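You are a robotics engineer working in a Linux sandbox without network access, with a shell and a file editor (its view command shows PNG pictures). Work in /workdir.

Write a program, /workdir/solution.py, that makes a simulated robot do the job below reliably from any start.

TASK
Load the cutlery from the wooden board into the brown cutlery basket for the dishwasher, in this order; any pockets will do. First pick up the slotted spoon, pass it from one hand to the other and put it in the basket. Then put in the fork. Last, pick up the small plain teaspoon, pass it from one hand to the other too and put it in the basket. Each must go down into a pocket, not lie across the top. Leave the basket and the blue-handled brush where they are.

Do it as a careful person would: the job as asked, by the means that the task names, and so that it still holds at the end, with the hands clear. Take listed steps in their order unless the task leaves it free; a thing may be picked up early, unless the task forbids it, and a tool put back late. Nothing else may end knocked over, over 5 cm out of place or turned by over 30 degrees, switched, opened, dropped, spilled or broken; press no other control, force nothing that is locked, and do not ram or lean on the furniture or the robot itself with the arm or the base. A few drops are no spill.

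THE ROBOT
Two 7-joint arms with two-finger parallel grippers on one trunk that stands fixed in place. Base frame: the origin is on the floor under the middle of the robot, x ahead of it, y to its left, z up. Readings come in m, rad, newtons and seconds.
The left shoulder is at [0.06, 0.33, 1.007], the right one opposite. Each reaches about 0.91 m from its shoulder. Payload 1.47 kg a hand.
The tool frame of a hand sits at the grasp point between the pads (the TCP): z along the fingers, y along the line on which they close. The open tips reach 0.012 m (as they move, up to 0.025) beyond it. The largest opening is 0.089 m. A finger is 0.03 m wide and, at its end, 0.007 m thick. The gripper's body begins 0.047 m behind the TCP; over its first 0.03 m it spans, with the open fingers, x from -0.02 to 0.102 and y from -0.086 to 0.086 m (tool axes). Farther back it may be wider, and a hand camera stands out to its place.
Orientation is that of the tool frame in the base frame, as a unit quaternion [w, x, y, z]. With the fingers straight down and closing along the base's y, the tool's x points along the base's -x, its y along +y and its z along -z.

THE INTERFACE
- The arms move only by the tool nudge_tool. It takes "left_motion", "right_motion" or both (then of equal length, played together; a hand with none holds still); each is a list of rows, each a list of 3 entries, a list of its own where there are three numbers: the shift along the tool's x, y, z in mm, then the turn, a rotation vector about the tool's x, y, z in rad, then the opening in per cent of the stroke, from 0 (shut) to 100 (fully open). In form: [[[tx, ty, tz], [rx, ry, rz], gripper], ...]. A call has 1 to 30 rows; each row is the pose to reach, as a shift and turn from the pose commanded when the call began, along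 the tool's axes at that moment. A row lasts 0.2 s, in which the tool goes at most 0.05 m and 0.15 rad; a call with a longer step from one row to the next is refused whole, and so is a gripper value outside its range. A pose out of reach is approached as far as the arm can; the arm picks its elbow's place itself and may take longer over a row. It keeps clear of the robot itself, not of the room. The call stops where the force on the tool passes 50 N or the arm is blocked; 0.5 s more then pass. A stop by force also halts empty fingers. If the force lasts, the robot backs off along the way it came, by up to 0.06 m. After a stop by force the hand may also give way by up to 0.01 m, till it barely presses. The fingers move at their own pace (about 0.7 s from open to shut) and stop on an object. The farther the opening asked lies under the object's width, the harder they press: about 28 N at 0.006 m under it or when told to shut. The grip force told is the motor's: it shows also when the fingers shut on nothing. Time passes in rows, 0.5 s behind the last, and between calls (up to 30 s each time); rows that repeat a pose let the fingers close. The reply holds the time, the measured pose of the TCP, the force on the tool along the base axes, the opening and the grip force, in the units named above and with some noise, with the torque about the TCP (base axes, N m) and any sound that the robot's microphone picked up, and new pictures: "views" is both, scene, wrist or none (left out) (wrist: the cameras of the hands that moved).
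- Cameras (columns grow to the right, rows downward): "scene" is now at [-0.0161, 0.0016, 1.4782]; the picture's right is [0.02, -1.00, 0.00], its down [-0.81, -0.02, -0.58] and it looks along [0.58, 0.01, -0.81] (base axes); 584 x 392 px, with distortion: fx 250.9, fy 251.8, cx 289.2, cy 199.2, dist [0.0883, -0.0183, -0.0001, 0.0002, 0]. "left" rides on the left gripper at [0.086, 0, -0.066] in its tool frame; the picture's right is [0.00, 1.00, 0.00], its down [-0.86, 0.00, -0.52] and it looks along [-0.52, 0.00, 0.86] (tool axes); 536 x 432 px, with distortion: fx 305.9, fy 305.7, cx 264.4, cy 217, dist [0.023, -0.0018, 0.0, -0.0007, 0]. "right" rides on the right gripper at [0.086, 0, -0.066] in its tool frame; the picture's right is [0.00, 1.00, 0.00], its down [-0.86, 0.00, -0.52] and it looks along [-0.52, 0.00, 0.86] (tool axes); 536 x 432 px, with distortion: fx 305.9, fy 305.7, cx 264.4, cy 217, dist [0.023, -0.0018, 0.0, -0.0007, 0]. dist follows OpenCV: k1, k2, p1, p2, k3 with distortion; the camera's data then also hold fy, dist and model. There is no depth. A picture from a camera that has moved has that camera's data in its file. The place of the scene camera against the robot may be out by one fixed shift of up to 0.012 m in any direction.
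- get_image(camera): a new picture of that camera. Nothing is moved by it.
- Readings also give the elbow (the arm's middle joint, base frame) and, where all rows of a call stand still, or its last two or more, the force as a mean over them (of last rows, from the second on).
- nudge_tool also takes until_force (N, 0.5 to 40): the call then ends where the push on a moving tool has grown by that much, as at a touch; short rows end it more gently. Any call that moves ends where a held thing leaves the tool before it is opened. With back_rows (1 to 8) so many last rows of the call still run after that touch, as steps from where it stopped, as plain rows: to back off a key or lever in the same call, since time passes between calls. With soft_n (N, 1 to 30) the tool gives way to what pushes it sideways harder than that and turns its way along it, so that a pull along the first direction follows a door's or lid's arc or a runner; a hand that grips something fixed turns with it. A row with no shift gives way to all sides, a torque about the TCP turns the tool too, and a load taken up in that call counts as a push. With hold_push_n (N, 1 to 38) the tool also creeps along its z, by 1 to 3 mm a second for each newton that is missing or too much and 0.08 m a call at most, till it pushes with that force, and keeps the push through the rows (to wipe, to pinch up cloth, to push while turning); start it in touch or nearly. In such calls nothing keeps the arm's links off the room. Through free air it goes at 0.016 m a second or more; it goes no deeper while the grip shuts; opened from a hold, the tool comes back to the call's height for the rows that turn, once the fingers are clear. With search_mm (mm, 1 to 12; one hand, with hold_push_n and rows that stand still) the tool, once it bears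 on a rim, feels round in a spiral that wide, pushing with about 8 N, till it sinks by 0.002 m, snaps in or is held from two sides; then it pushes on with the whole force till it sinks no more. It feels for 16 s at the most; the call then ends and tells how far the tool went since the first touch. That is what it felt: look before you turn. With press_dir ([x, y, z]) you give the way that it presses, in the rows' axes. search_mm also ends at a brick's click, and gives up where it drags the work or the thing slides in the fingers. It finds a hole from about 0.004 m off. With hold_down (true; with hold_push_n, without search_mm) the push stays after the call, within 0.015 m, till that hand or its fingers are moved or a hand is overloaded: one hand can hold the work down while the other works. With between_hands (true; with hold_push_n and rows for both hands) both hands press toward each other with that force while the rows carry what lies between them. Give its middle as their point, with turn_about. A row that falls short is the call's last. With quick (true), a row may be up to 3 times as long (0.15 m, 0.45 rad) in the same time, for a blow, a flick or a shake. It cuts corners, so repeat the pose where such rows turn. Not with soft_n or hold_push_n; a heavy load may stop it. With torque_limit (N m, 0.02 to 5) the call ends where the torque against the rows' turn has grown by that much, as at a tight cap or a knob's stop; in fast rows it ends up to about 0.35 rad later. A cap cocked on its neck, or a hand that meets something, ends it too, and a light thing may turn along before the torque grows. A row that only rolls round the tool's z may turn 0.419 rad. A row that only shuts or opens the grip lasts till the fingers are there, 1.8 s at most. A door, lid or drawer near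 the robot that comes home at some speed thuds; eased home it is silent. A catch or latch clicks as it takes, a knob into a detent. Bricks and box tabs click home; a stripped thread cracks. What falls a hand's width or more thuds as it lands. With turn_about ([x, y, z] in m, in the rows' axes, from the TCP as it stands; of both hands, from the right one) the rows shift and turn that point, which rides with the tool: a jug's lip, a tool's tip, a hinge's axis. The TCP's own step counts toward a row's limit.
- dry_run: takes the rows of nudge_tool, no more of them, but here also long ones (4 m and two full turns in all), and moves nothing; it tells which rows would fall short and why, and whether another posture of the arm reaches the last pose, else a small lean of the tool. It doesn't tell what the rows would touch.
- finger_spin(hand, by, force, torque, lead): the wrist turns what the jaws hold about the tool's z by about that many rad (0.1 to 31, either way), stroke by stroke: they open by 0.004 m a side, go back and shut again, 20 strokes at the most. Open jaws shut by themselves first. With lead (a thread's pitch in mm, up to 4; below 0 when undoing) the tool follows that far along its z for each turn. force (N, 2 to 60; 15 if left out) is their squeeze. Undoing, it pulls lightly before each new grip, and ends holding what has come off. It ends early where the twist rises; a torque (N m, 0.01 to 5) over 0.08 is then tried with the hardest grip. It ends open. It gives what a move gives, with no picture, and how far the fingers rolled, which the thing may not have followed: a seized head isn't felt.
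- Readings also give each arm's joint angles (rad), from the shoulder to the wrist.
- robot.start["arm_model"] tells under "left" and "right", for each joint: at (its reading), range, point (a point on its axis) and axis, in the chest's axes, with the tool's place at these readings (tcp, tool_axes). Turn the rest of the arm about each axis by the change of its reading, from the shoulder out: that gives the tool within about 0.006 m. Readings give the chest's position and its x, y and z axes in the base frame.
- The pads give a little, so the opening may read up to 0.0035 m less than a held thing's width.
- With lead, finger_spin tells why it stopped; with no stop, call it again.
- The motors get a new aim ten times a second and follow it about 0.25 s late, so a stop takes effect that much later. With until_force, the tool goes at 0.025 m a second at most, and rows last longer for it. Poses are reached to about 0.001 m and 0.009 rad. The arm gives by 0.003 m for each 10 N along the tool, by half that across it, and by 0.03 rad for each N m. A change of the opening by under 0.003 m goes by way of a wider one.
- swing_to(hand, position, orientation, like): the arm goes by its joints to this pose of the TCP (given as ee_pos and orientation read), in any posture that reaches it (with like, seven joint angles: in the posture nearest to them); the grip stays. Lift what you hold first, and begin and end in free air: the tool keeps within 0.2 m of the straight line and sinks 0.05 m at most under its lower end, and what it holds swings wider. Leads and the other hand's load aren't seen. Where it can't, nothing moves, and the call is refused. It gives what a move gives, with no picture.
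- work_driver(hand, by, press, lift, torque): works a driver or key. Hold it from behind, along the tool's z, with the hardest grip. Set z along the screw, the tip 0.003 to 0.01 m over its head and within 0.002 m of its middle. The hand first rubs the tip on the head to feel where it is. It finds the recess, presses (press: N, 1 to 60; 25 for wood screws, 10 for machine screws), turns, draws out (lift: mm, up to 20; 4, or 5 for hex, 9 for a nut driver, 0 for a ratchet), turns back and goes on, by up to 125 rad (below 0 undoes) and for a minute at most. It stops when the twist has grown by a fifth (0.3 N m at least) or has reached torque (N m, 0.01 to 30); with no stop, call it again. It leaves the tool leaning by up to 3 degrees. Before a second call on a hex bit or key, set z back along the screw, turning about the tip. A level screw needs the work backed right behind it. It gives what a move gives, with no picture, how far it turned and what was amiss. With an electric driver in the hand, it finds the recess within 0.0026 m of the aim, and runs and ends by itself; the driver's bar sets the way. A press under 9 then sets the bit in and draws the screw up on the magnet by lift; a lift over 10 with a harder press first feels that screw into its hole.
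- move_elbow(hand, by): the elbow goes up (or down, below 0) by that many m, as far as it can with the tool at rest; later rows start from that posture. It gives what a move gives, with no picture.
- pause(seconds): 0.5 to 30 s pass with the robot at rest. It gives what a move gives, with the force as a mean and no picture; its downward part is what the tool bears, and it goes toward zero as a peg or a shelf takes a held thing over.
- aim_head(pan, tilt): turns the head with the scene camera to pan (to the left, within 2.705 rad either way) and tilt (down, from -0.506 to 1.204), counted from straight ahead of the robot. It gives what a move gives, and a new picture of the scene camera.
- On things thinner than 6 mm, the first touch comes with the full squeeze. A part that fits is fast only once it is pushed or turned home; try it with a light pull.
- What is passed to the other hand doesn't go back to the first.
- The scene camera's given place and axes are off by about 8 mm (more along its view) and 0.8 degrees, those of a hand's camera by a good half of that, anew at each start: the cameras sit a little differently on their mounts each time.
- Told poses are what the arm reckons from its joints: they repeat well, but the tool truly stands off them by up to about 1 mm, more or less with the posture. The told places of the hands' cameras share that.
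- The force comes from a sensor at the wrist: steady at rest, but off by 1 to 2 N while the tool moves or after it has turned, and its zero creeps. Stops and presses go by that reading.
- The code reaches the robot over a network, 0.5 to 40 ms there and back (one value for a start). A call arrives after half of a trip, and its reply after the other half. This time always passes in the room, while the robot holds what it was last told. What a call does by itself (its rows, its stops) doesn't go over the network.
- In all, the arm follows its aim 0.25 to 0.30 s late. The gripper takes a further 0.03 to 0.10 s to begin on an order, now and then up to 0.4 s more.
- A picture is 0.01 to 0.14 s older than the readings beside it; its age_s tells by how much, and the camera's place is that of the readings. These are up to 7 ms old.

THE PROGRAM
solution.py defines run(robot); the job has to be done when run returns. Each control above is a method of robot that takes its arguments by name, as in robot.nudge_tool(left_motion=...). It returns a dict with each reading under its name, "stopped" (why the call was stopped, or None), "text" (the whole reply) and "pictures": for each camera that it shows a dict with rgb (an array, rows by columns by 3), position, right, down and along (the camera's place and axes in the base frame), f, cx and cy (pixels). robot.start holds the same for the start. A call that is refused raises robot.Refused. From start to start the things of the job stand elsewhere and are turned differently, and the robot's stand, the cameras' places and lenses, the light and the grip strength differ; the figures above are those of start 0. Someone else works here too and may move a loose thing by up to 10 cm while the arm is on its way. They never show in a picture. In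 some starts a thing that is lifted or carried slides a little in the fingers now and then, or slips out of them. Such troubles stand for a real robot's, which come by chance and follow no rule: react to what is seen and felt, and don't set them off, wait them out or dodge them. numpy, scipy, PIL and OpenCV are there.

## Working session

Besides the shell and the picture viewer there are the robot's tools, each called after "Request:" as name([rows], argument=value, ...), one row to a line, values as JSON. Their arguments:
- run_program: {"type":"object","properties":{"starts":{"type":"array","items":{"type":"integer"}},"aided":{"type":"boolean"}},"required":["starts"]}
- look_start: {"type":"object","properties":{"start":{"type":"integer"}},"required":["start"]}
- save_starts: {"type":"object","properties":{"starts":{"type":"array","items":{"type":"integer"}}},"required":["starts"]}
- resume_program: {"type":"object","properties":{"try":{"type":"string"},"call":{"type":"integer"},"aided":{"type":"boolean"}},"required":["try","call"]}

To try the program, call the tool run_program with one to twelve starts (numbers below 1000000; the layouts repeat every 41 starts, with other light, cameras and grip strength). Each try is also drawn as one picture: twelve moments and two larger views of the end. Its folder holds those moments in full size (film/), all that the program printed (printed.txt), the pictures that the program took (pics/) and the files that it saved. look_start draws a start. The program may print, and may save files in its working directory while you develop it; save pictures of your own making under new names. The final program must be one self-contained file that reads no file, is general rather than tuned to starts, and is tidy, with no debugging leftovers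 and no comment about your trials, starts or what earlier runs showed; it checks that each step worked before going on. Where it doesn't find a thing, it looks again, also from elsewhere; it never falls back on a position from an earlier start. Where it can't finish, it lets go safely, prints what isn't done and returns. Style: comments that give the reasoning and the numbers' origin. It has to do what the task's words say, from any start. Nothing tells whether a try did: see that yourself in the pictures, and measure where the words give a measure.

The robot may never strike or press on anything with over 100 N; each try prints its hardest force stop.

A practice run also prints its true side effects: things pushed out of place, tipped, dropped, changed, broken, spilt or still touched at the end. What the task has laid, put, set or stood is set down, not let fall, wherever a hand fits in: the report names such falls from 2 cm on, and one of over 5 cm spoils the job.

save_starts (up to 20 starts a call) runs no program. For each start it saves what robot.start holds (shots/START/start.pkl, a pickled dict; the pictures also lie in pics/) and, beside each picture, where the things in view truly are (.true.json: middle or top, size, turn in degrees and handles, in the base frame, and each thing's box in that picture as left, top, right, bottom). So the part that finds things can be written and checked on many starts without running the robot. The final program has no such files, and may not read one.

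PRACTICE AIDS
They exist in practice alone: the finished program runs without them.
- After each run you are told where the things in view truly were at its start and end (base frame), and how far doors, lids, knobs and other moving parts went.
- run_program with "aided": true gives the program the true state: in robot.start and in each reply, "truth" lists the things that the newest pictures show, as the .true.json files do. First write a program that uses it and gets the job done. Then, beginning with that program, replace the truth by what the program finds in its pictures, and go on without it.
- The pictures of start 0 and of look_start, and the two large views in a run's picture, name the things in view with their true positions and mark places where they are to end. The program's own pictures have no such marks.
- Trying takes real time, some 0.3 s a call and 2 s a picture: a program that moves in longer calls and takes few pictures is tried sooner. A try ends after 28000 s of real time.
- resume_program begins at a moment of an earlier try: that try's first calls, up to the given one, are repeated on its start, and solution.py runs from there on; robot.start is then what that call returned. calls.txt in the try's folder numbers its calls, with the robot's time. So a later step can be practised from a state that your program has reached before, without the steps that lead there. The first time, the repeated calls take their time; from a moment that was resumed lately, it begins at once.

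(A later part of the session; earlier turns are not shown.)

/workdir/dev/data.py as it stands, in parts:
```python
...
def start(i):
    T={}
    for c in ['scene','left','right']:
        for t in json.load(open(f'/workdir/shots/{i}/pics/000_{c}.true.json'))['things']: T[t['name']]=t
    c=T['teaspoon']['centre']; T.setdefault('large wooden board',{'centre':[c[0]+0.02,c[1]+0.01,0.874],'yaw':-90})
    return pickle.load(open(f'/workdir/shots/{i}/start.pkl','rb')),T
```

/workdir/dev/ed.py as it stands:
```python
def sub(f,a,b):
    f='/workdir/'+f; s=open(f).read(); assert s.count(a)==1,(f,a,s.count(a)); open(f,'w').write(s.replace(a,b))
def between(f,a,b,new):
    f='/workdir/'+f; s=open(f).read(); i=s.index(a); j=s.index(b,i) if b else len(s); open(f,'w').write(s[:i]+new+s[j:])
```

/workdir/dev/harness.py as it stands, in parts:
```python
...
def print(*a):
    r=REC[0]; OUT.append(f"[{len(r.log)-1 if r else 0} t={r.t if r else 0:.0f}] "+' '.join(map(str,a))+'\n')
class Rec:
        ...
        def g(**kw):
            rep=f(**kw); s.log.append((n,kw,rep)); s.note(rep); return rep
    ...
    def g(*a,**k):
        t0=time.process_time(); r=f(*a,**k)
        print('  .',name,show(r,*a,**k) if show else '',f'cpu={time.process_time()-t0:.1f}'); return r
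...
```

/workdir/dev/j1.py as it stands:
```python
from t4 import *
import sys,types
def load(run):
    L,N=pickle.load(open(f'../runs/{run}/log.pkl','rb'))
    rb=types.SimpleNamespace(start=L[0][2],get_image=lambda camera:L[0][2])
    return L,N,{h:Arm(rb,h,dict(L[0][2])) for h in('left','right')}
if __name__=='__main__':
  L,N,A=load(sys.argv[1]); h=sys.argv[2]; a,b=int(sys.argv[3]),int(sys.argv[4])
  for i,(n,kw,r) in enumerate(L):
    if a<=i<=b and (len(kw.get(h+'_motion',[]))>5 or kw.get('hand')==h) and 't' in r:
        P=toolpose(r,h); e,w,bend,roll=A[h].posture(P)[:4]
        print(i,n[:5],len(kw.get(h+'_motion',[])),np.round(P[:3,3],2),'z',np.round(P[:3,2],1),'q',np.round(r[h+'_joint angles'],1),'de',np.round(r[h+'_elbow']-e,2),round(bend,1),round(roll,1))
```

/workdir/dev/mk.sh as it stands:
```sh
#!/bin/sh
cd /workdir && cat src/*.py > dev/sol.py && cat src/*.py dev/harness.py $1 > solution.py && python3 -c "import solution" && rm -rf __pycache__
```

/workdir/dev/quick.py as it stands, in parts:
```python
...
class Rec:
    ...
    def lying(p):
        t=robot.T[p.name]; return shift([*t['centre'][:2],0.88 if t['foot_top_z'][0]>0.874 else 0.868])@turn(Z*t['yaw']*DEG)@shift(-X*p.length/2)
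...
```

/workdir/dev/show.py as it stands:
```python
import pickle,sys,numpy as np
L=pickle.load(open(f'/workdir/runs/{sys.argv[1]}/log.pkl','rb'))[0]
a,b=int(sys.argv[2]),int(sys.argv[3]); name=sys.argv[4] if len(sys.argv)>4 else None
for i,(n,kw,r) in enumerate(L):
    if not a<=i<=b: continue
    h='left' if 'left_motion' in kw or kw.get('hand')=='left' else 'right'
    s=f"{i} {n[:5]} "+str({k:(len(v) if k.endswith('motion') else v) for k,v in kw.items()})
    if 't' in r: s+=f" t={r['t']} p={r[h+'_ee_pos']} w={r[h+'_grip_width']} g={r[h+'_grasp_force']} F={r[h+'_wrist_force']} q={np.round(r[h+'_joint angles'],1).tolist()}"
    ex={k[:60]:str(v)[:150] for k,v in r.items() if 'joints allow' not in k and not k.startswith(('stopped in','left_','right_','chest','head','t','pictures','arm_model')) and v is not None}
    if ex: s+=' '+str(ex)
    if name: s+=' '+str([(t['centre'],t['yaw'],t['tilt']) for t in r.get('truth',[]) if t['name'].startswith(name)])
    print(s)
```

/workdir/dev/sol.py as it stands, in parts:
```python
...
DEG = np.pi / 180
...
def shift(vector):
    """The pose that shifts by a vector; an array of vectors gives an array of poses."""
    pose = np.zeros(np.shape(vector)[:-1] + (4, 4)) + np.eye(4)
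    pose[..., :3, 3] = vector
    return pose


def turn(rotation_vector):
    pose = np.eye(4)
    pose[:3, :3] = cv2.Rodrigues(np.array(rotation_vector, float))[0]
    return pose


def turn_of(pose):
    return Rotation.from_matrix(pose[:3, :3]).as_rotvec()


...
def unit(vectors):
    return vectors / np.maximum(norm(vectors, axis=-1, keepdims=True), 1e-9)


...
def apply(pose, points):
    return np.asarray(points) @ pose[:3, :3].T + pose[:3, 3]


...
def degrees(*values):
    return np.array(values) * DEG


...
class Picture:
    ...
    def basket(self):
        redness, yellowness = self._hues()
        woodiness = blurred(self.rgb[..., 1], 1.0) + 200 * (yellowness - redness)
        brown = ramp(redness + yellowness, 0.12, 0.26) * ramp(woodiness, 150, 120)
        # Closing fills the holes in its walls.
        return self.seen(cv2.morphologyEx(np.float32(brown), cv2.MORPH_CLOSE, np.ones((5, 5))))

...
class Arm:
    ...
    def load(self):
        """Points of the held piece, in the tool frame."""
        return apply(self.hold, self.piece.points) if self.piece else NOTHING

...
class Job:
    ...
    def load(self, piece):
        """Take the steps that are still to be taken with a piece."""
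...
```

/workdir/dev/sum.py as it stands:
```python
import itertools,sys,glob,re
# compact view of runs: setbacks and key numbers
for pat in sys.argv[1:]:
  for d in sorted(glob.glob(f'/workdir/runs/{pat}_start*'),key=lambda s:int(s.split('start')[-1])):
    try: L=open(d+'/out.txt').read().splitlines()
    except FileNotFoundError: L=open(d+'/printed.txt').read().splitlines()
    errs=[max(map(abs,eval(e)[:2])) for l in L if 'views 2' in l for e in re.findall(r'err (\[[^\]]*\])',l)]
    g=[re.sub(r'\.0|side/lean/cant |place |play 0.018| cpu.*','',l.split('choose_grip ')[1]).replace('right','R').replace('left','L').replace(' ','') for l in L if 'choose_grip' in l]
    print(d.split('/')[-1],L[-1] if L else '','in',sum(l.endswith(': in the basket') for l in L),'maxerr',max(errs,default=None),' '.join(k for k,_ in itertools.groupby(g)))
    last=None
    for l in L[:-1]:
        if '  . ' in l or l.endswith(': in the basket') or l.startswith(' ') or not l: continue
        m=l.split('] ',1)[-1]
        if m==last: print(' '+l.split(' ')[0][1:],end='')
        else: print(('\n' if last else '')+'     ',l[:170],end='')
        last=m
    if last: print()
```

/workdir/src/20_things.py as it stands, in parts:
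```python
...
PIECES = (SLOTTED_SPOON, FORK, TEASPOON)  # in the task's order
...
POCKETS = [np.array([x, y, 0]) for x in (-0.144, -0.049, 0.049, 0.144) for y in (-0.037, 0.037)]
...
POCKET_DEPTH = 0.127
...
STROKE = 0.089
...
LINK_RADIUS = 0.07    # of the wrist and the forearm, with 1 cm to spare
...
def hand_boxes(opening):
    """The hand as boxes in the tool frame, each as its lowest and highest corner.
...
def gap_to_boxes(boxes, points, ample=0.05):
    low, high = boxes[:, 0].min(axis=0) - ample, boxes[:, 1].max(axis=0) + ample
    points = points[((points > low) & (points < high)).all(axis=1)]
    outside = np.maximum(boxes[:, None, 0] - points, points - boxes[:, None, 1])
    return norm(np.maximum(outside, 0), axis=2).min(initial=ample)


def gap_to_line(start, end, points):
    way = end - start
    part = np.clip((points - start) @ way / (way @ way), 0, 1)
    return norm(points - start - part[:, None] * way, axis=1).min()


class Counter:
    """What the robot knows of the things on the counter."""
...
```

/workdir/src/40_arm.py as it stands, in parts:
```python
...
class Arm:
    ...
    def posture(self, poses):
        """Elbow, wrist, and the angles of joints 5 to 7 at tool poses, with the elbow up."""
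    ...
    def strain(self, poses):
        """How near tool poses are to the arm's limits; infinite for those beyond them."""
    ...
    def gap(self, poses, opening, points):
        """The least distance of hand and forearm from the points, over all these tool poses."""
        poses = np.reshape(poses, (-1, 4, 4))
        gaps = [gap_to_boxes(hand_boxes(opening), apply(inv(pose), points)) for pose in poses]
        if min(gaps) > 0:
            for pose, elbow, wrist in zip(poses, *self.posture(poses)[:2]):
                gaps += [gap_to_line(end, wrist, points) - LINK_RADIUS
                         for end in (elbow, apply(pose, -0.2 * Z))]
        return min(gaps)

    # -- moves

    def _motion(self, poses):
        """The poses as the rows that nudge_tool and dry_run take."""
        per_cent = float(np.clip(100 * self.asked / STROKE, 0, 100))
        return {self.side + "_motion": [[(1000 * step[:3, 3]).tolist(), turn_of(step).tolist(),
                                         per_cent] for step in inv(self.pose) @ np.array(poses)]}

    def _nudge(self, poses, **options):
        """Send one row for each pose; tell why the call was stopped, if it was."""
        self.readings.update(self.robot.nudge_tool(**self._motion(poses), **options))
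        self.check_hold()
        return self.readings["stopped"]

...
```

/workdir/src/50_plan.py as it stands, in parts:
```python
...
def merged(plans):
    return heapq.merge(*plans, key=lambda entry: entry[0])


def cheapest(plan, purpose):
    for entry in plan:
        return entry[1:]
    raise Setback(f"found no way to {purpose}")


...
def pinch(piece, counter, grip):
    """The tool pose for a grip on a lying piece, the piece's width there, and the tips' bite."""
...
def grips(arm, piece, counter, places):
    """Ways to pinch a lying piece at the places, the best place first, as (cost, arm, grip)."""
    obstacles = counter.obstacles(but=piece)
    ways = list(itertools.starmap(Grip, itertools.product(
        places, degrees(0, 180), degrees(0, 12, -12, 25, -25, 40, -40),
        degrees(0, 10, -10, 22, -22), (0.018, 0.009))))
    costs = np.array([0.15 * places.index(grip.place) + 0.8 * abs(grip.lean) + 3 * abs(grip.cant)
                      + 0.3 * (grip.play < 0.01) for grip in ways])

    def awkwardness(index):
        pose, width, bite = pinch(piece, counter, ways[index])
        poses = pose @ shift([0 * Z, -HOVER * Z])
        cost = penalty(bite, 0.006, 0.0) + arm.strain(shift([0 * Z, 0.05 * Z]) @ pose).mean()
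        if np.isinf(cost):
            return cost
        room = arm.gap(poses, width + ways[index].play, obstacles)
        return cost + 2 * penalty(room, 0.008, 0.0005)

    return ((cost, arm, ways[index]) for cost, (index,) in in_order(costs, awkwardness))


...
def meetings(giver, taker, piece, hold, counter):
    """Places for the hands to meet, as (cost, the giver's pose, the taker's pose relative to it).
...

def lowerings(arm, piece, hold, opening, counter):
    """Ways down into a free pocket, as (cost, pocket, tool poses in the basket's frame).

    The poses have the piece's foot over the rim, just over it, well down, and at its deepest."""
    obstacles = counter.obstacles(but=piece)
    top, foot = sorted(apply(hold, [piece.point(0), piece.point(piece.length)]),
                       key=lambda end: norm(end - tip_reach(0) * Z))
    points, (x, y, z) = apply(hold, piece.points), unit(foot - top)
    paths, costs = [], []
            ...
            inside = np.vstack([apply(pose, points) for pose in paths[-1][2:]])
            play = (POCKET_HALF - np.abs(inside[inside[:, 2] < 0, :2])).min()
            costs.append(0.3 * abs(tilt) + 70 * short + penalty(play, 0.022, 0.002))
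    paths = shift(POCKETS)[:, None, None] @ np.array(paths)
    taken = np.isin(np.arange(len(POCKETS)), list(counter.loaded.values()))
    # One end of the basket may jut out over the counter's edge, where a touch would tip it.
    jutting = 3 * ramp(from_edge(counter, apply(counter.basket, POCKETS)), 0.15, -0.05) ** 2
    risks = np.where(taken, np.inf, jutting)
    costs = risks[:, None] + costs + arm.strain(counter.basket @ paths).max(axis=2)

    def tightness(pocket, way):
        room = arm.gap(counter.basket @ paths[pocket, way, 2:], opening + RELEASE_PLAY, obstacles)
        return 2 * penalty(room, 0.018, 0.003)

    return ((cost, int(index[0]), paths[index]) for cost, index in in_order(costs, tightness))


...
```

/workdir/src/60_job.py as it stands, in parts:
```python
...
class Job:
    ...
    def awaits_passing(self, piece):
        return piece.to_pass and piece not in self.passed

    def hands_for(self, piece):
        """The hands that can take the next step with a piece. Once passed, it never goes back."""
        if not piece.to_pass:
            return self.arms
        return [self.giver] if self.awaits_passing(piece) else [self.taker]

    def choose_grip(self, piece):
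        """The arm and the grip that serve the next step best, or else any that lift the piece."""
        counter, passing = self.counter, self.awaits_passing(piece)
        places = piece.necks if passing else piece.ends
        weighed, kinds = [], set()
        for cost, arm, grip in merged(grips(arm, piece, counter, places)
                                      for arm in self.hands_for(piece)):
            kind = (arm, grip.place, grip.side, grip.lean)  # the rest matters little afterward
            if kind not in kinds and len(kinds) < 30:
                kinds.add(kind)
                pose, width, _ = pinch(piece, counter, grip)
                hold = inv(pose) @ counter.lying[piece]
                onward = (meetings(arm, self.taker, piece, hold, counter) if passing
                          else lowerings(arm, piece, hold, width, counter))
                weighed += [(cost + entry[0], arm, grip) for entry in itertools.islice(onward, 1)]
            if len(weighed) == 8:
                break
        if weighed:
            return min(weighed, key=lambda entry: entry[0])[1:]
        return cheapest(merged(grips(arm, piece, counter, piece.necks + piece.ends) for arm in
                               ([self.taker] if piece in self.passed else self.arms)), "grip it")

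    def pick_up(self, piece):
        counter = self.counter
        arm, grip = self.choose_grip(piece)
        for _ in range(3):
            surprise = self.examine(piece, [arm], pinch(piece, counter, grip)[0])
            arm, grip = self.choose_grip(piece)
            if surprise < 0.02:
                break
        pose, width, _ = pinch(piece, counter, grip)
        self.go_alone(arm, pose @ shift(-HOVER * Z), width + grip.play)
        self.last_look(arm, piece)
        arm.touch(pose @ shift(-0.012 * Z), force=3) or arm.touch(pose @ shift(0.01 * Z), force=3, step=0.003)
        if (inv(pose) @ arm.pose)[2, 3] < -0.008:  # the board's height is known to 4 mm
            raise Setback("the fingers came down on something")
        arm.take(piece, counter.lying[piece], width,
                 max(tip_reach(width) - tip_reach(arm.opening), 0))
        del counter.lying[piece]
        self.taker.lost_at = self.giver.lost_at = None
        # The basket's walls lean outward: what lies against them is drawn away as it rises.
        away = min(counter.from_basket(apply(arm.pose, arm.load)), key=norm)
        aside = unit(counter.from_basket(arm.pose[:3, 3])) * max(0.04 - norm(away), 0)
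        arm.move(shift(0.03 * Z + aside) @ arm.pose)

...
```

Request:
run_program(starts=[0,1,2,7], aided=true)

```text
start 0: the program ran to its end; ended at 1 s after 10 calls; force stops 0; side effects: none; picture: runs/011_start0/film.png
truly, at the start (base frame, m): slotted spoon middle [0.456, -0.289, 0.89], turned -34.0 degrees; cutlery basket middle [0.55, 0.15, 0.934], turned 146.0 degrees; fork middle [0.441, -0.189, 0.89], turned 0.0 degrees; teaspoon middle [0.57, -0.409, 0.887], turned 0.0 degrees
truly, at the end (base frame, m): slotted spoon middle [0.456, -0.289, 0.89], turned -34.0 degrees; cutlery basket middle [0.55, 0.15, 0.934], turned 146.0 degrees; fork middle [0.441, -0.189, 0.89], turned 0.0 degrees; teaspoon middle [0.57, -0.409, 0.887], turned 0.0 degrees

start 1: the program ran to its end; ended at 487 s after 273 calls; force stops 0; side effects: teaspoon was dropped, not set down; teaspoon was let fall 5 cm into its place; picture: runs/011_start1/film.png
truly, at the start (base frame, m): slotted spoon middle [0.605, -0.286, 0.89], turned -178.0 degrees; cutlery basket middle [0.559, 0.111, 0.934], turned 101.0 degrees; fork middle [0.507, -0.093, 0.89], turned 23.0 degrees; teaspoon middle [0.62, -0.35, 0.887], turned 0.0 degrees
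truly, at the end (base frame, m): slotted spoon middle [0.57, 0.178, 0.956], turned -10.0 degrees; cutlery basket middle [0.559, 0.111, 0.934], turned 101.0 degrees; fork middle [0.615, 0.069, 0.945], turned -79.0 degrees; teaspoon middle [0.631, -0.097, 0.888], turned -164.0 degrees
truly, parts that move: right bench cupboard door turns from 0 (shut) to 108 (open) degrees: 0 at the start, 0 to 0 on the way, 0 at the end; top bench drawer unit drawer slides from 0 (shut) to 475 (open) mm: 0 at the start, 0 to 0 on the way, 0 at the end; left bench cupboard door turns from 0 (shut) to 108 (open) degrees: 0 at the start, 0 to 0 on the way, 0 at the end

start 2: the program ran to its end; ended at 1 s after 10 calls; force stops 0; side effects: none; picture: runs/011_start2/film.png
truly, at the start (base frame, m): slotted spoon middle [0.634, -0.009, 0.89], turned 141.0 degrees; cutlery basket middle [0.565, 0.465, 0.934], turned 156.0 degrees; fork middle [0.526, 0.124, 0.889], turned 16.0 degrees; teaspoon middle [0.67, -0.119, 0.887], turned 0.0 degrees; large wooden board middle [0.69, -0.109, 0.874], turned -90.0 degrees
truly, at the end (base frame, m): slotted spoon middle [0.634, -0.009, 0.89], turned 141.0 degrees; cutlery basket middle [0.565, 0.465, 0.934], turned 156.0 degrees; fork middle [0.526, 0.124, 0.889], turned 16.0 degrees; teaspoon middle [0.67, -0.119, 0.887], turned 0.0 degrees; large wooden board middle [0.69, -0.109, 0.874], turned -90.0 degrees

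start 7: the program ran to its end; ended at 7 s after 12 calls; force stops 0; side effects: none; picture: runs/011_start7/film.png
truly, at the start (base frame, m): slotted spoon middle [0.451, -0.023, 0.89], turned -170.0 degrees; cutlery basket middle [0.564, 0.339, 0.934], turned 142.0 degrees; fork middle [0.562, 0.051, 0.89], turned 178.0 degrees; teaspoon middle [0.57, -0.187, 0.887], turned 0.0 degrees
truly, at the end (base frame, m): slotted spoon middle [0.451, -0.023, 0.89], turned -170.0 degrees; cutlery basket middle [0.564, 0.339, 0.934], turned 142.0 degrees; fork middle [0.562, 0.051, 0.89], turned 178.0 degrees; teaspoon middle [0.57, -0.187, 0.887], turned 0.0 degrees
```

```bash
cd /workdir && python3 dev/sum.py 011 | cut -c1-250; python3 dev/show.py 011_start0 0 3 | cut -c1-420; python3 dev/show.py 011_start7 3 5 | cut -c1-420; python3 - <<'E'
import pickle,numpy as np
for i in range(20):
    s=pickle.load(open(f'shots/{i}/start.pkl','rb'))
    if i in(0,1,2,7): print(i,[ (s[h+'_ee_pos'],np.round(s[h+'_joint angles'],1).tolist()) for h in('left','right')])
E
```

```text
011_start0 [10 t=0] END cpu 1 in 0 maxerr None 
      [3 t=0] looking round: the left arm cannot go the way that was planned 4 5 6
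      [7 t=0] withdrawing: the left arm cannot go the way that was planned 8 9 10
      [10 t=0] Not done: loading the slotted spoon, the fork, the teaspoon
011_start1 [273 t=487] END cpu 123 in 2 maxerr 2 R096[180,0,0] R096[180,12,0] R0.15[0,0,0] R072[0,0,0] L034[0,25,0] L0.115[0,-40,0]
      [120 t=204] teaspoon: it slipped out of the right hand 146
      [183 t=282] teaspoon: it slipped out of the left hand 219
      [245 t=428] teaspoon: the left hand did not get the part that it went for
      [261 t=469] teaspoon: the left arm cannot go the way that was planned 262 263 264 265 266 267
      [269 t=479] withdrawing: it slipped out of the left hand
      [273 t=487] Not done: loading the teaspoon
011_start2 [10 t=0] END cpu 1 in 0 maxerr None 
      [3 t=0] looking round: the left arm cannot go the way that was planned 4 5 6
      [7 t=0] withdrawing: the left arm cannot go the way that was planned 8 9 10
      [10 t=0] Not done: loading the slotted spoon, the fork, the teaspoon
011_start7 [12 t=7] END cpu 1 in 0 maxerr None 
      [5 t=7] looking round: the right arm cannot go the way that was planned 6 7 8
      [9 t=7] withdrawing: the right arm cannot go the way that was planned 10 11 12
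      [12 t=7] Not done: loading the slotted spoon, the fork, the teaspoon
0 start {} t=0.0 p=[0.2984, -0.2531, 1.2658] w=0.0887 g=0.0 F=[0.0, 0.0, 0.0] q=[1.3, -0.6, -0.4, 1.6, -0.3, 2.1, -2.4]
1 get_i {'camera': 'left'}
2 get_i {'camera': 'right'}
3 dry_r {'left_motion': 29} {'left hand would fall short': "row 28, 29 (row 28: the arm would meet the robot's body; short by 0.007 m and 2.443 rad; another posture of the arm reaches the last pose)"}
3 dry_r {'left_motion': 29} {'every row is in reach': ''}
4 nudge {'left_motion': 29} t=6.6 p=[0.2802, 0.5307, 1.2067] w=0.0888 g=0.0 F=[5.9, 3.4, 0.8] q=[-0.2, -0.5, -0.3, 1.8, -0.2, 1.9, -0.5]
5 dry_r {'right_motion': 29} {'right hand would fall short': "row 29 (row 29: the arm would meet the robot's body; short by 0.002 m and 2.478 rad; another posture of the arm reaches the last pose)"}
0 [([0.4589, 0.0616, 1.1924], [0.3, 0.1, 0.3, 1.3, -0.0, 1.8, -2.5]), ([0.2984, -0.2531, 1.2658], [1.3, -0.6, -0.4, 1.6, -0.3, 2.1, -2.4])]
1 [([0.5315, 0.0456, 1.1915], [0.4, 0.5, 0.3, 0.7, -0.2, 2.0, -2.5]), ([0.3106, -0.2393, 1.2748], [1.3, -0.6, -0.5, 1.5, -0.3, 2.1, -2.4])]
2 [([0.3371, 0.1989, 1.2632], [1.1, -0.4, -0.4, 1.5, -0.2, 2.0, -2.5]), ([0.3826, -0.0835, 1.1917], [0.6, -0.2, 0.0, 1.6, 0.0, 1.7, -2.5])]
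7 [([0.2893, 0.1378, 1.3154], [0.7, -0.2, -0.0, 1.2, -0.0, 2.2, -2.4]), ([0.3084, -0.0867, 1.2819], [0.7, -0.2, 0.0, 1.3, 0.0, 2.0, -2.4])]
```

```bash
cd /workdir && grep -E "^\[(1[1-9][0-9]|2[0-9][0-9]) " runs/011_start1/out.txt | grep -v -E "last_look|find_box|head_pic" | cut -c1-200; python3 dev/sl.py 011; python3 dev/show.py 011_start1 259 269 teas| cut -c1-300
```

```text
[111 t=191]   . note_pieces views 2 | teas [620, -350, 891] yaw 0 pitch -1 roll -2 err [0, 0, 4] 0 tilt 0 cpu=0.7
[111 t=191]   . choose_grip right place 0.072 side/lean/cant [0.0, 0.0, 0.0] play 0.018 cpu=0.2
[115 t=196]   . touch right hit=False left [0, 0, 0] w=23.1 cpu=0.0
[116 t=198]   . touch right hit=True left [0, 0, 13] w=23.5 cpu=0.0
[117 t=200]   . take right teaspoon w=6.5 at [623, -351, 906] cpu=0.0
[120 t=204] teaspoon: it slipped out of the right hand
[125 t=210]   . note_pieces views 1 | teas [597, -242, 886] yaw -61 pitch -0 roll 0 err [1, -1, -1] -1 tilt 18 cpu=0.5
[131 t=215]   . note_pieces views 2 | teas [596, -242, 891] yaw -61 pitch -1 roll 7 err [0, -1, 4] -1 tilt 18 cpu=0.6
[131 t=215]   . choose_grip right place 0.072 side/lean/cant [0.0, 0.0, 0.0] play 0.018 cpu=0.2
[137 t=220]   . note_pieces views 2 | teas [596, -242, 890] yaw -61 pitch -1 roll 7 err [0, -1, 3] -1 tilt 18 cpu=0.5
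[137 t=220]   . choose_grip right place 0.072 side/lean/cant [0.0, 0.0, 0.0] play 0.018 cpu=0.2
[141 t=225]   . touch right hit=False left [0, 0, 0] w=23.5 cpu=0.0
[142 t=226]   . touch right hit=True left [0, 0, 13] w=23.5 cpu=0.0
[143 t=228]   . take right teaspoon w=6.5 at [597, -244, 906] cpu=0.0
[146 t=231] teaspoon: it slipped out of the right hand
[151 t=237]   . note_pieces views 1 | teas [579, -225, 886] yaw -50 pitch -0 roll -0 err [0, 0, -1] 1 tilt 13 cpu=0.5
[158 t=242]   . note_pieces views 2 | teas [579, -225, 889] yaw -50 pitch -2 roll -3 err [0, 0, 2] 1 tilt 13 cpu=0.6
[158 t=242]   . choose_grip right place 0.072 side/lean/cant [0.0, 0.0, 0.0] play 0.018 cpu=0.2
[164 t=247]   . note_pieces views 2 | teas [579, -225, 889] yaw -50 pitch -2 roll -2 err [0, 0, 2] 1 tilt 13 cpu=0.7
[164 t=247]   . choose_grip right place 0.072 side/lean/cant [0.0, 0.0, 0.0] play 0.018 cpu=0.2
[168 t=253]   . touch right hit=False left [0, 1, 0] w=23.5 cpu=0.0
[169 t=254]   . touch right hit=True left [1, 0, 13] w=23.5 cpu=0.0
[170 t=256]   . take right teaspoon w=6.8 at [580, -226, 906] cpu=0.0
[176 t=269]   . touch left hit=False left [-1, 0, 0] w=43.9 cpu=0.0
[177 t=271]   . take left teaspoon w=3.7 at [598, -171, 1015] cpu=0.0
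[179 t=273]   . pass_over  cpu=0.3
[183 t=282] teaspoon: it slipped out of the left hand
[190 t=293]   . note_pieces views 1 | teas [552, -150, 886] yaw -85 pitch -0 roll 0 err [-1, -2, -1] -0 tilt 5 cpu=0.7
[200 t=313]   . note_pieces views 2 | teas [552, -148, 891] yaw -85 pitch 0 roll 2 err [-1, 0, 4] -0 tilt 5 cpu=0.5
[200 t=313]   . choose_grip left place 0.034 side/lean/cant [0.0, 25.0, 0.0] play 0.018 cpu=14.0
[208 t=339]   . note_pieces views 2 | teas [553, -147, 891] yaw -85 pitch -0 roll 0 err [0, 1, 4] -0 tilt 5 cpu=0.7
[208 t=339]   . choose_grip left place 0.034 side/lean/cant [0.0, 25.0, 0.0] play 0.018 cpu=11.1
[212 t=356]   . touch left hit=False left [0, 1, 0] w=25.5 cpu=0.0
[213 t=358]   . touch left hit=True left [-1, 0, 11] w=25.5 cpu=0.0
[214 t=360]   . take left teaspoon w=8.5 at [550, -110, 908] cpu=0.0
[217 t=366]   . turn_upright  cpu=0.3
[219 t=369] teaspoon: it slipped out of the left hand
[224 t=379]   . note_pieces views 1 | teas [672, -77, 886] yaw -161 pitch -0 roll -0 err [0, -1, -1] 1 tilt 13 cpu=0.7
[230 t=384]   . note_pieces views 2 | teas [671, -77, 891] yaw -161 pitch -3 roll -3 err [-1, -1, 4] 1 tilt 13 cpu=1.2
[230 t=384]   . choose_grip left place 0.115 side/lean/cant [0.0, -40.0, 0.0] play 0.018 cpu=10.3
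[238 t=408]   . note_pieces views 2 | teas [671, -75, 886] yaw -161 pitch -2 roll -4 err [-1, 1, -1] 1 tilt 13 cpu=0.9
[238 t=408]   . choose_grip left place 0.115 side/lean/cant [0.0, -40.0, 0.0] play 0.018 cpu=8.1
[242 t=424]   . touch left hit=False left [0, 0, 1] w=45.6 cpu=0.0
[243 t=426]   . touch left hit=True left [0, 0, 12] w=45.6 cpu=0.0
[245 t=428] teaspoon: the left hand did not get the part that it went for
[247 t=431]   . choose_grip left place 0.115 side/lean/cant [0.0, -40.0, 0.0] play 0.018 cpu=9.7
[253 t=447]   . note_pieces views 2 | teas [671, -65, 889] yaw -164 pitch -1 roll 4 err [-1, 2, 2] -1 tilt 18 cpu=1.1
[253 t=447]   . choose_grip left place 0.115 side/lean/cant [0.0, -40.0, 0.0] play 0.018 cpu=9.7
[257 t=465]   . touch left hit=False left [0, -1, -1] w=46.2 cpu=0.0
[258 t=467]   . touch left hit=True left [1, 1, 12] w=46.2 cpu=0.0
[259 t=468]   . take left teaspoon w=27.9 at [622, -79, 909] cpu=0.0
[261 t=469] teaspoon: the left arm cannot go the way that was planned
[262 t=469] teaspoon: the left arm cannot go the way that was planned
[263 t=469] teaspoon: the left arm cannot go the way that was planned
[264 t=469] teaspoon: the left arm cannot go the way that was planned
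[265 t=469] teaspoon: the left arm cannot go the way that was planned
[266 t=469] teaspoon: the left arm cannot go the way that was planned
[267 t=469] teaspoon: the left arm cannot go the way that was planned
[269 t=479] withdrawing: it slipped out of the left hand
[273 t=487] Not done: loading the teaspoon
[273 t=487] END cpu 123
011_start1 r39s w11>10 ok17s | l46s w3>3 ok23s | r86f w23>23 ok24s | r117t w6>6 SLIP@120 1-5s | r143t w6>6 SLIP@146 1-3s | r170t w7>7 ok16s | l177t w4>4 SLIP@183 7-11s | l214t w8>8 SLIP@219 6-9s | l244t w11>11 ok1s | l259t w28>28 SLIP@269 1-10s
259 nudge {'left_motion': 5} t=468.4 p=[0.6222, -0.0791, 0.9088] w=0.0279 g=27.8 F=[0.1, -0.3, 0.9] q=[0.5, 0.7, 0.4, 1.5, -1.1, 0.9, -1.5] [([0.672, -0.066, 0.887], -164.0, 19)]
260 nudge {'left_motion': 1} t=469.3 p=[0.6213, -0.0794, 0.9383] w=0.0279 g=28.1 F=[0.5, -0.4, 0.1] q=[0.5, 0.6, 0.4, 1.5, -1.0, 1.0, -1.5] [([0.671, -0.066, 0.917], -164.0, 19)]
261 dry_r {'left_motion': 17} {'left hand would fall short': 'row 15, 16, 17 (row 15: joint 7 at its end (1 is at the shoulder); short by 0.001 m and 1.571 rad; another posture of the arm reaches the last pose)'} [([0.671, -0.066, 0.916], -164.0, 19)]
262 dry_r {'left_motion': 17} {'left hand would fall short': 'row 15, 16, 17 (row 15: joint 7 at its end (1 is at the shoulder); short by 0.001 m and 1.571 rad; another posture of the arm reaches the last pose)'} [([0.671, -0.066, 0.916], -164.0, 19)]
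263 dry_r {'left_motion': 17} {'left hand would fall short': 'row 15, 16, 17 (row 15: joint 7 at its end (1 is at the shoulder); short by 0.001 m and 1.571 rad; another posture of the arm reaches the last pose)'} [([0.671, -0.066, 0.916], -164.0, 19)]
264 dry_r {'left_motion': 17} {'left hand would fall short': 'row 15, 16, 17 (row 15: joint 7 at its end (1 is at the shoulder); short by 0.001 m and 1.571 rad; another posture of the arm reaches the last pose)'} [([0.671, -0.066, 0.916], -164.0, 19)]
265 dry_r {'left_motion': 17} {'left hand would fall short': 'row 15, 16, 17 (row 15: joint 7 at its end (1 is at the shoulder); short by 0.001 m and 1.571 rad; another posture of the arm reaches the last pose)'} [([0.671, -0.066, 0.916], -164.0, 19)]
266 dry_r {'left_motion': 17} {'left hand would fall short': 'row 15, 16, 17 (row 15: joint 7 at its end (1 is at the shoulder); short by 0.001 m and 1.571 rad; another posture of the arm reaches the last pose)'} [([0.671, -0.066, 0.916], -164.0, 19)]
267 dry_r {'left_motion': 17} {'left hand would fall short': 'row 15, 16, 17 (row 15: joint 7 at its end (1 is at the shoulder); short by 0.001 m and 1.571 rad; another posture of the arm reaches the last pose)'} [([0.671, -0.066, 0.916], -164.0, 19)]
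268 dry_r {'left_motion': 6} {'every row is in reach': ''} [([0.671, -0.066, 0.916], -164.0, 19)]
269 nudge {'left_motion': 7} t=478.8 p=[0.5472, -0.169, 0.9821] w=0.0 g=22.1 F=[0.0, -1.4, -0.4] q=[0.7, 0.7, 0.4, 1.2, -1.0, 1.3, -1.5] {'stopped': 'stopped in row 7 (left hand): the held thing left the tool; the commanded pose is now the measured one'} [([0.631, -0.097, 0.888], -164.0, 176)]
```

```bash
cd /workdir && grep -E "survey" runs/011_start1/out.txt | cut -c1-250; python3 dev/show.py 011_start1 117 120 teas| cut -c1-330;  python3 dev/show.py 011_start1 144 146 teas| cut -c1-330; python3 dev/show.py 011_start1 183 183 teas| cut -c1-330; python3 dev/show.py 011_start1 217 219 teas| cut -c1-330; python3 dev/show.py 011_start1 243 245 teas| cut -c1-330; printf 'def run(robot):\n    robot.pause(seconds=1)\n' > solution.py
```

```text
[25 t=38]   . survey board [640, -337, 878] yaw 90.4 basket [555, 112, 999] yaw 11.5 TRUE [([0.559, 0.111, 0.934], 101.0), ([0.64, -0.34, 0.874], -90.0)] cpu=5.9
117 nudge {'right_motion': 5} t=199.8 p=[0.6229, -0.3506, 0.9056] w=0.0065 g=27.5 F=[-0.2, -0.1, 0.2] q=[-0.6, 0.4, 0.7, 1.7, -0.3, 1.1, 0.2] [([0.62, -0.35, 0.887], 0.0, 0)]
118 nudge {'right_motion': 1} t=200.5 p=[0.6224, -0.351, 0.934] w=0.0065 g=27.1 F=[-0.1, -0.2, -0.7] q=[-0.6, 0.4, 0.7, 1.7, -0.3, 1.1, 0.1] [([0.62, -0.351, 0.916], 0.0, 0)]
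119 dry_r {'right_motion': 18} {'every row is in reach': ''} [([0.62, -0.35, 0.918], 0.0, 0)]
120 nudge {'right_motion': 18} t=204.5 p=[0.5911, -0.2425, 0.9889] w=0.0 g=22.2 F=[0.0, -0.4, 0.3] q=[-0.7, 0.2, 0.6, 1.9, 0.6, 1.1, 1.2] {'stopped': 'stopped in row 17 (right hand): the held thing left the tool; the commanded pose is now the measured one'} [([0.596, -0.241, 0.887], -60.0, 18)]
144 nudge {'right_motion': 1} t=229.0 p=[0.5974, -0.2447, 0.9361] w=0.0065 g=26.9 F=[0.2, -0.6, -0.1] q=[-0.6, 0.4, 0.9, 1.8, -0.3, 1.1, 1.5] [([0.596, -0.241, 0.918], -60.0, 18)]
145 dry_r {'right_motion': 11} {'every row is in reach': ''} [([0.596, -0.241, 0.918], -60.0, 18)]
146 nudge {'right_motion': 11} t=231.4 p=[0.5893, -0.2342, 0.9841] w=0.0 g=20.5 F=[0.7, -0.3, -0.5] q=[-0.9, 0.3, 1.0, 1.8, 0.3, 1.1, 1.5] {'stopped': 'stopped in row 9 (right hand): the held thing left the tool; the commanded pose is now the measured one'} [([0.579, -0.225, 0.887], -51.0, 13)]
183 nudge {'left_motion': 29} t=281.6 p=[0.5853, -0.1426, 1.0257] w=0.0 g=21.9 F=[0.3, -0.1, -0.9] q=[0.3, 0.8, 0.7, 0.9, -0.1, 1.3, -0.7] {'stopped': 'stopped in row 14 (left hand): the held thing left the tool; the commanded pose is now the measured one'} [([0.553, -0.148, 0.887], -85.0, 5)]
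217 nudge {'left_motion': 19} t=366.1 p=[0.6201, -0.1543, 1.002] w=0.0085 g=27.6 F=[0.1, -0.2, -0.7] q=[0.6, 0.8, 0.5, 1.0, -1.0, 1.2, -1.7] [([0.623, -0.154, 0.959], -170.0, 63)]
218 dry_r {'left_motion': 12} {'every row is in reach': ''} [([0.623, -0.154, 0.959], -170.0, 63)]
219 nudge {'left_motion': 17} t=368.6 p=[0.5928, -0.059, 1.1796] w=0.0 g=22.3 F=[1.0, -0.1, 0.7] q=[0.4, 0.4, 0.6, 1.1, -0.8, 1.4, -2.0] {'stopped': 'stopped in row 10 (left hand): the held thing left the tool; the commanded pose is now the measured one'} [([0.672, -0.076, 0.887], -162.0, 13)]
243 nudge {'left_motion': 8, 'until_force': 3} t=425.9 p=[0.6215, -0.0919, 0.9071] w=0.0456 g=0.1 F=[0.0, 0.1, 0.5] q=[0.6, 0.7, 0.3, 1.4, -1.1, 1.0, -1.4] {'stopped': "stopped in row 6 (left hand): the force on the tool changed by as much as was asked; the commanded pose now lies on the row's line, as far along as th"} [([0.672
244 nudge {'left_motion': 5} t=427.4 p=[0.62, -0.0927, 0.9088] w=0.0109 g=27.7 F=[-0.4, -0.1, 0.7] q=[0.6, 0.7, 0.3, 1.4, -1.1, 1.0, -1.4] [([0.676, -0.079, 0.89], -164.0, 85)]
245 nudge {'left_motion': 2} t=428.5 p=[0.62, -0.0924, 0.9084] w=0.0286 g=0.3 F=[0.0, 0.1, 0.6] q=[0.6, 0.7, 0.3, 1.4, -1.1, 1.0, -1.4] [([0.674, -0.073, 0.888], -164.0, 32)]
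```

Request:
resume_program(try="009_start10", call=166, aided=true)

```text
start 10: the program ran to its end; ended at 413 s after 1 calls; force stops 0; side effects: none; picture: runs/012_start10/film.png
truly, at the start (base frame, m): slotted spoon middle [0.428, -0.126, 0.89], turned 18.0 degrees; cutlery basket middle [0.502, 0.394, 0.934], turned 179.0 degrees; fork middle [0.587, 0.004, 0.89], turned -160.0 degrees; teaspoon middle [0.535, -0.22, 0.887], turned 0.0 degrees; large wooden board middle [0.555, -0.21, 0.874], turned -90.0 degrees; dish brush middle [0.555, -0.34, 0.9], turned 0.0 degrees
truly, at the end (base frame, m): slotted spoon middle [0.565, 0.373, 0.959], turned -123.0 degrees; cutlery basket middle [0.502, 0.394, 0.934], turned 179.0 degrees; fork middle [0.473, 0.25, 0.94], turned -1.0 degrees; teaspoon middle [0.5, -0.031, 0.887], turned 21.0 degrees
truly, parts that move: right bench cupboard door turns from 0 (shut) to 108 (open) degrees: 0 at the start, 0 to 0 on the way, 0 at the end; left bench cupboard door turns from 0 (shut) to 108 (open) degrees: 0 at the start, 0 to 0 on the way, 0 at the end; top bench drawer unit drawer slides from 0 (shut) to 475 (open) mm: 0 at the start, 0 to 0 on the way, 0 at the end
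```

```bash
cd /workdir/dev && python3 - <<'E'
from ed import *
f='src/40_arm.py'
between(f,'''        per_cent = float(''','''    def _nudge''','''        rows, angle = [], np.zeros(3)
        for step in inv(self.pose) @ np.array(poses):
            short = turn_of(step)  # past half a turn, it has to go on the long way round
            angle = min((short, short - 2 * np.pi * unit(short)), key=lambda way: norm(way - angle))
            rows.append([(1000 * step[:3, 3]).tolist(), angle.tolist(),
                         float(np.clip(100 * self.asked / STROKE, 0, 100))])
        return {self.side + "_motion": rows}

''')
between(f,'''        poses = np.reshape(poses, (-1, 4, 4))''','''    # -- moves''','''        poses, boxes, gaps = np.reshape(poses, (-1, 4, 4)), hand_boxes(opening), []
        for pose in poses:
            gaps.append(gap_to_boxes(boxes, apply(inv(pose), points)))
            if gaps[-1] == 0:
                return 0.0
        for pose, elbow, wrist in zip(poses, *self.posture(poses)[:2]):
            gaps += [gap_to_line(end, wrist, points) - LINK_RADIUS
                     for end in (elbow, apply(pose, -0.2 * Z))]
        return min(gaps)

''')
f='src/50_plan.py'
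sub(f,"degrees(0, 12, -12, 25, -25, 40, -40),","degrees(0, 12, -12, 25, -25, 40, -40, 55),")
sub(f,"def lowerings(arm, piece, hold, opening, counter):","def lowerings(arm, piece, hold, opening, counter, limit=np.inf):")
sub(f,"counter.basket @ paths[pocket, way, 2:]","counter.basket @ paths[pocket, way, [3, 2]]")
sub(f,"    costs = risks[:, None] + costs + arm.strain(counter.basket @ paths).max(axis=2)\n","    costs = risks[:, None] + costs + arm.strain(counter.basket @ paths[:, :, ::3]).max(axis=2)\n    costs[costs > limit] = np.inf\n")
f='src/60_job.py'
between(f,'''        weighed, kinds = [], set()''','''        return cheapest(merged(grips(arm, piece, counter, piece.necks''','''        least, best, kinds = np.inf, None, set()
        for cost, arm, grip in merged(grips(arm, piece, counter, places)
                                      for arm in self.hands_for(piece)):
            if cost > least - 0.2:
                break
            kind = (arm, grip.place, grip.side, grip.lean)  # the rest matters little afterward
            if kind not in kinds:
                kinds.add(kind)
                pose, width, _ = pinch(piece, counter, grip)
                hold = inv(pose) @ counter.lying[piece]
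                onward = (meetings(arm, self.taker, piece, hold, counter) if passing
                          else lowerings(arm, piece, hold, width, counter, least - cost))
                total = cost + next(onward, [np.inf])[0]
                if total < least:
                    least, best = total, (arm, grip)
        self.least = least
        if best:
            return best
''')
sub(f,'''            arm, grip = self.choose_grip(piece)
            if surprise < 0.02:
''','''            if surprise > 0.006:
                arm, grip = self.choose_grip(piece)
            if surprise < 0.02:
''')
E
cd .. && sh dev/mk.sh && cd dev && cat > p1.py <<'E'
from j1 import *
def world(i):
    s,T=start(i)
    rb=types.SimpleNamespace(start=s,get_image=lambda camera:s)
    j=Job(rb)
    B=shift([*T['large wooden board']['centre'][:2],0.88])@turn(Z*np.pi/2); K=shift([*T['cutlery basket']['centre'][:2],1.001])@turn(Z*(T['cutlery basket']['yaw']+90)*DEG)
    j.counter=c=Counter(B,K)
    b=T.get('dish brush',{'centre':[B[0,3],B[1,3]-0.13]})['centre']
    c.brush=np.array([(b[0]+x,b[1]+y,0.92) for x in np.arange(-0.12,0.12,0.006) for y in(-0.012,-0.006,0,0.006,0.012)])
    return j,T
def lie(p,xy,yaw,roll=0):
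    P=turn(Z*yaw)@turn(X*roll)
    if roll: P=turn(Z*yaw)@turn(-Y*{'fork':0.1,'teaspoon':0.11,'slotted spoon':0.095}[p.name])@turn(X*roll)
    P=shift([*xy,0])@P@shift(-p.middle); P[2,3]+=0.881-apply(P,p.points)[:,2].min(); return P
def describe(j,p):
    c=j.counter; t0=time.time()
    try: arm,g=j.choose_grip(p)
    except Setback as e: return str(e)
    t=time.time()-t0; pose,w,bite=pinch(p,c,g); s=f"{arm.side[0]} {g.place} {np.round(np.array(g[1:4])/DEG).astype(int)} bite {bite*1000:.0f} total {j.least:.1f} cpu {t:.0f}"
    if not j.awaits_passing(p):
      for cost,k,path in itertools.islice(lowerings(arm,p,inv(pose)@c.lying[p],w,c),1):
        pts=apply(path[3]@inv(pose)@c.lying[p],p.points); d=unit(pts[1]-pts[-2])
        s+=f" low {cost:.1f} short {(pts[:,2].min()+POCKET_DEPTH)*1000:.0f} tilt {np.arccos(abs(d[2]))/DEG:.0f} tool {np.arccos(-path[3][2,2])/DEG:.0f}"
    return s
if __name__=='__main__':
    rng=np.random.default_rng(int(sys.argv[2])); p=PIECES[int(sys.argv[1])]
    for i in range(0,20):
        j,T=world(i); c=j.counter; j.passed={q for q in PIECES if q.to_pass}
        ks=np.argsort(norm(apply(c.basket,POCKETS)-c.board[:3,3],axis=1)+rng.random(8)*0.3)
        c.loaded={q:int(k) for q,k in zip(PIECES[:PIECES.index(p)],ks)}
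        xy=[min(c.board[0,3],0.6)+rng.normal()*0.05,c.basket[1,3]-0.33+rng.normal()*0.05]; yaw=rng.uniform(-180,180); roll=np.pi*(rng.random()<0.4)
        c.lying[p]=lie(p,xy,yaw*DEG,roll)
        print(i,np.round(xy,2),round(yaw),'dn' if roll else 'up',describe(j,p),flush=True)
E
export OMP_NUM_THREADS=1; (python3 p1.py 2 0 > ../tmp/a.txt &  python3 p1.py 1 0 > ../tmp/b.txt; wait); cat ../tmp/a.txt ../tmp/b.txt
```

```text
0 [ 0.55 -0.24] 114 dn l 0.115 [180  25   0] bite 6 total 3.6 cpu 6 low 2.7 short 30 tilt 10 tool 52
1 [ 0.59 -0.15] 61 up l 0.115 [  0 -12 -10] bite 4 total 3.8 cpu 7 low 2.5 short 30 tilt 10 tool 65
2 [0.59 0.16] 9 dn l 0.024 [180 -25   0] bite 2 total 2.9 cpu 10 low 1.5 short 15 tilt 20 tool 48
3 [ 0.61 -0.24] -98 up l 0.044 [180 -25 -10] bite 0 total 5.9 cpu 1 low 3.3 short 30 tilt 20 tool 48
4 [0.61 0.22] -97 dn l 0.115 [  0 -40   0] bite 5 total 2.2 cpu 21 low 1.1 short -0 tilt 10 tool 37
5 [0.63 0.16] 46 up l 0.044 [ 0 55  0] bite 3 total 3.6 cpu 11 low 2.2 short 15 tilt 10 tool 28
6 [0.6  0.09] 11 up l 0.024 [ 0 55  0] bite 14 total 2.2 cpu 12 low 1.1 short 0 tilt 10 tool 28
7 [0.58 0.09] 173 up l 0.024 [180 -12   0] bite 2 total 3.5 cpu 11 low 2.5 short 30 tilt 20 tool 61
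8 [0.59 0.14] -21 up l 0.024 [0 0 0] bite 3 total 3.7 cpu 7 low 3.3 short 30 tilt 10 tool 83
9 [0.62 0.08] 123 dn l 0.115 [180  40   0] bite 5 total 2.7 cpu 7 low 1.1 short -0 tilt 10 tool 37
10 [0.48 0.08] 19 up l 0.044 [ 0 55  0] bite 3 total 2.7 cpu 18 low 1.3 short 15 tilt 20 tool 18
11 [ 0.47 -0.01] -128 up l 0.115 [180  55   0] bite 9 total 1.9 cpu 13 low 0.7 short -0 tilt 10 tool 22
12 [ 0.57 -0.01] 73 up l 0.115 [180  40   0] bite 8 total 2.2 cpu 10 low 1.2 short 0 tilt 10 tool 37
13 [0.57 0.11] 131 up l 0.115 [180  55   0] bite 9 total 2.6 cpu 12 low 0.8 short -0 tilt 10 tool 22
14 [0.63 0.09] 89 up l 0.024 [180 -12   0] bite 2 total 3.5 cpu 9 low 2.6 short 30 tilt 20 tool 61
15 [0.57 0.04] 9 up l 0.044 [ 0 55  0] bite 3 total 2.6 cpu 10 low 1.2 short -0 tilt 20 tool 18
16 [0.53 0.12] -110 up l 0.115 [180  40   0] bite 8 total 2.2 cpu 8 low 1.2 short 0 tilt 10 tool 37
17 [ 0.58 -0.03] -38 up l 0.024 [0 0 0] bite 3 total 3.7 cpu 4 low 3.2 short 30 tilt 10 tool 83
18 [ 0.6  -0.03] -121 up l 0.115 [  0 -25   0] bite 8 total 3.4 cpu 16 low 2.4 short 30 tilt 10 tool 52
19 [0.66 0.04] 176 dn l 0.115 [180  55  10] bite 14 total 3.7 cpu 9 low 1.4 short -0 tilt 10 tool 22
0 [ 0.55 -0.24] 114 dn r 0.15 [180  25   0] bite 8 total 0.5 cpu 1 low 0.1 short -0 tilt 10 tool 55
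1 [ 0.59 -0.15] 61 up r 0.15 [  0 -12   0] bite 6 total 0.6 cpu 1 low 0.4 short -0 tilt 0 tool 72
2 [0.59 0.16] 9 dn l 0.15 [  0 -12   0] bite 9 total 0.6 cpu 1 low 0.3 short 0 tilt 10 tool 68
3 [ 0.61 -0.24] -98 up r 0.15 [  0 -25   0] bite 5 total 0.7 cpu 2 low 0.3 short -0 tilt 0 tool 59
4 [0.61 0.22] -97 dn l 0.15 [180  12   0] bite 9 total 0.5 cpu 1 low 0.3 short 0 tilt 10 tool 68
5 [0.63 0.16] 46 up l 0.15 [  0 -12   0] bite 6 total 0.8 cpu 2 low 0.6 short 0 tilt 0 tool 72
6 [0.6  0.09] 11 up l 0.15 [0 0 0] bite 14 total 1.1 cpu 3 low 1.1 short 15 tilt 0 tool 84
7 [0.58 0.09] 173 up l 0.032 [180   0   0] bite 3 total 2.6 cpu 7 low 2.0 short 18 tilt 0 tool 96
8 [0.59 0.14] -21 up l 0.15 [  0 -12   0] bite 6 total 0.9 cpu 1 low 0.2 short 0 tilt 0 tool 72
9 [0.62 0.08] 123 dn l 0.15 [180  12   0] bite 9 total 0.7 cpu 1 low 0.6 short -0 tilt 10 tool 68
10 [0.48 0.08] 19 up l 0.15 [  0 -12   0] bite 6 total 0.8 cpu 2 low 0.6 short -0 tilt 0 tool 72
11 [ 0.47 -0.01] -128 up l 0.15 [180  12   0] bite 6 total 0.4 cpu 1 low 0.2 short 0 tilt 0 tool 72
12 [ 0.57 -0.01] 73 up l 0.15 [  0 -12   0] bite 6 total 0.4 cpu 1 low 0.2 short -0 tilt 0 tool 72
13 [0.57 0.11] 131 up l 0.15 [180  12   0] bite 6 total 0.4 cpu 1 low 0.2 short 0 tilt 0 tool 72
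14 [0.63 0.09] 89 up l 0.15 [180   0  22] bite 10 total 2.7 cpu 8 low 1.1 short -0 tilt 10 tool 75
15 [0.57 0.04] 9 up l 0.15 [  0 -12   0] bite 6 total 0.8 cpu 2 low 0.2 short -0 tilt 0 tool 72
16 [0.53 0.12] -110 up l 0.15 [  0 -12   0] bite 6 total 0.4 cpu 1 low 0.2 short -0 tilt 0 tool 72
17 [ 0.58 -0.03] -38 up l 0.15 [ 0 12  0] bite 6 total 1.5 cpu 2 low 1.4 short 15 tilt 10 tool 106
18 [ 0.6  -0.03] -121 up l 0.15 [  0 -25   0] bite 5 total 0.7 cpu 3 low 0.0 short 0 tilt 0 tool 59
19 [0.66 0.04] 176 dn l 0.15 [180  12   0] bite 14 total 0.6 cpu 1 low 0.4 short -0 tilt 10 tool 68
```

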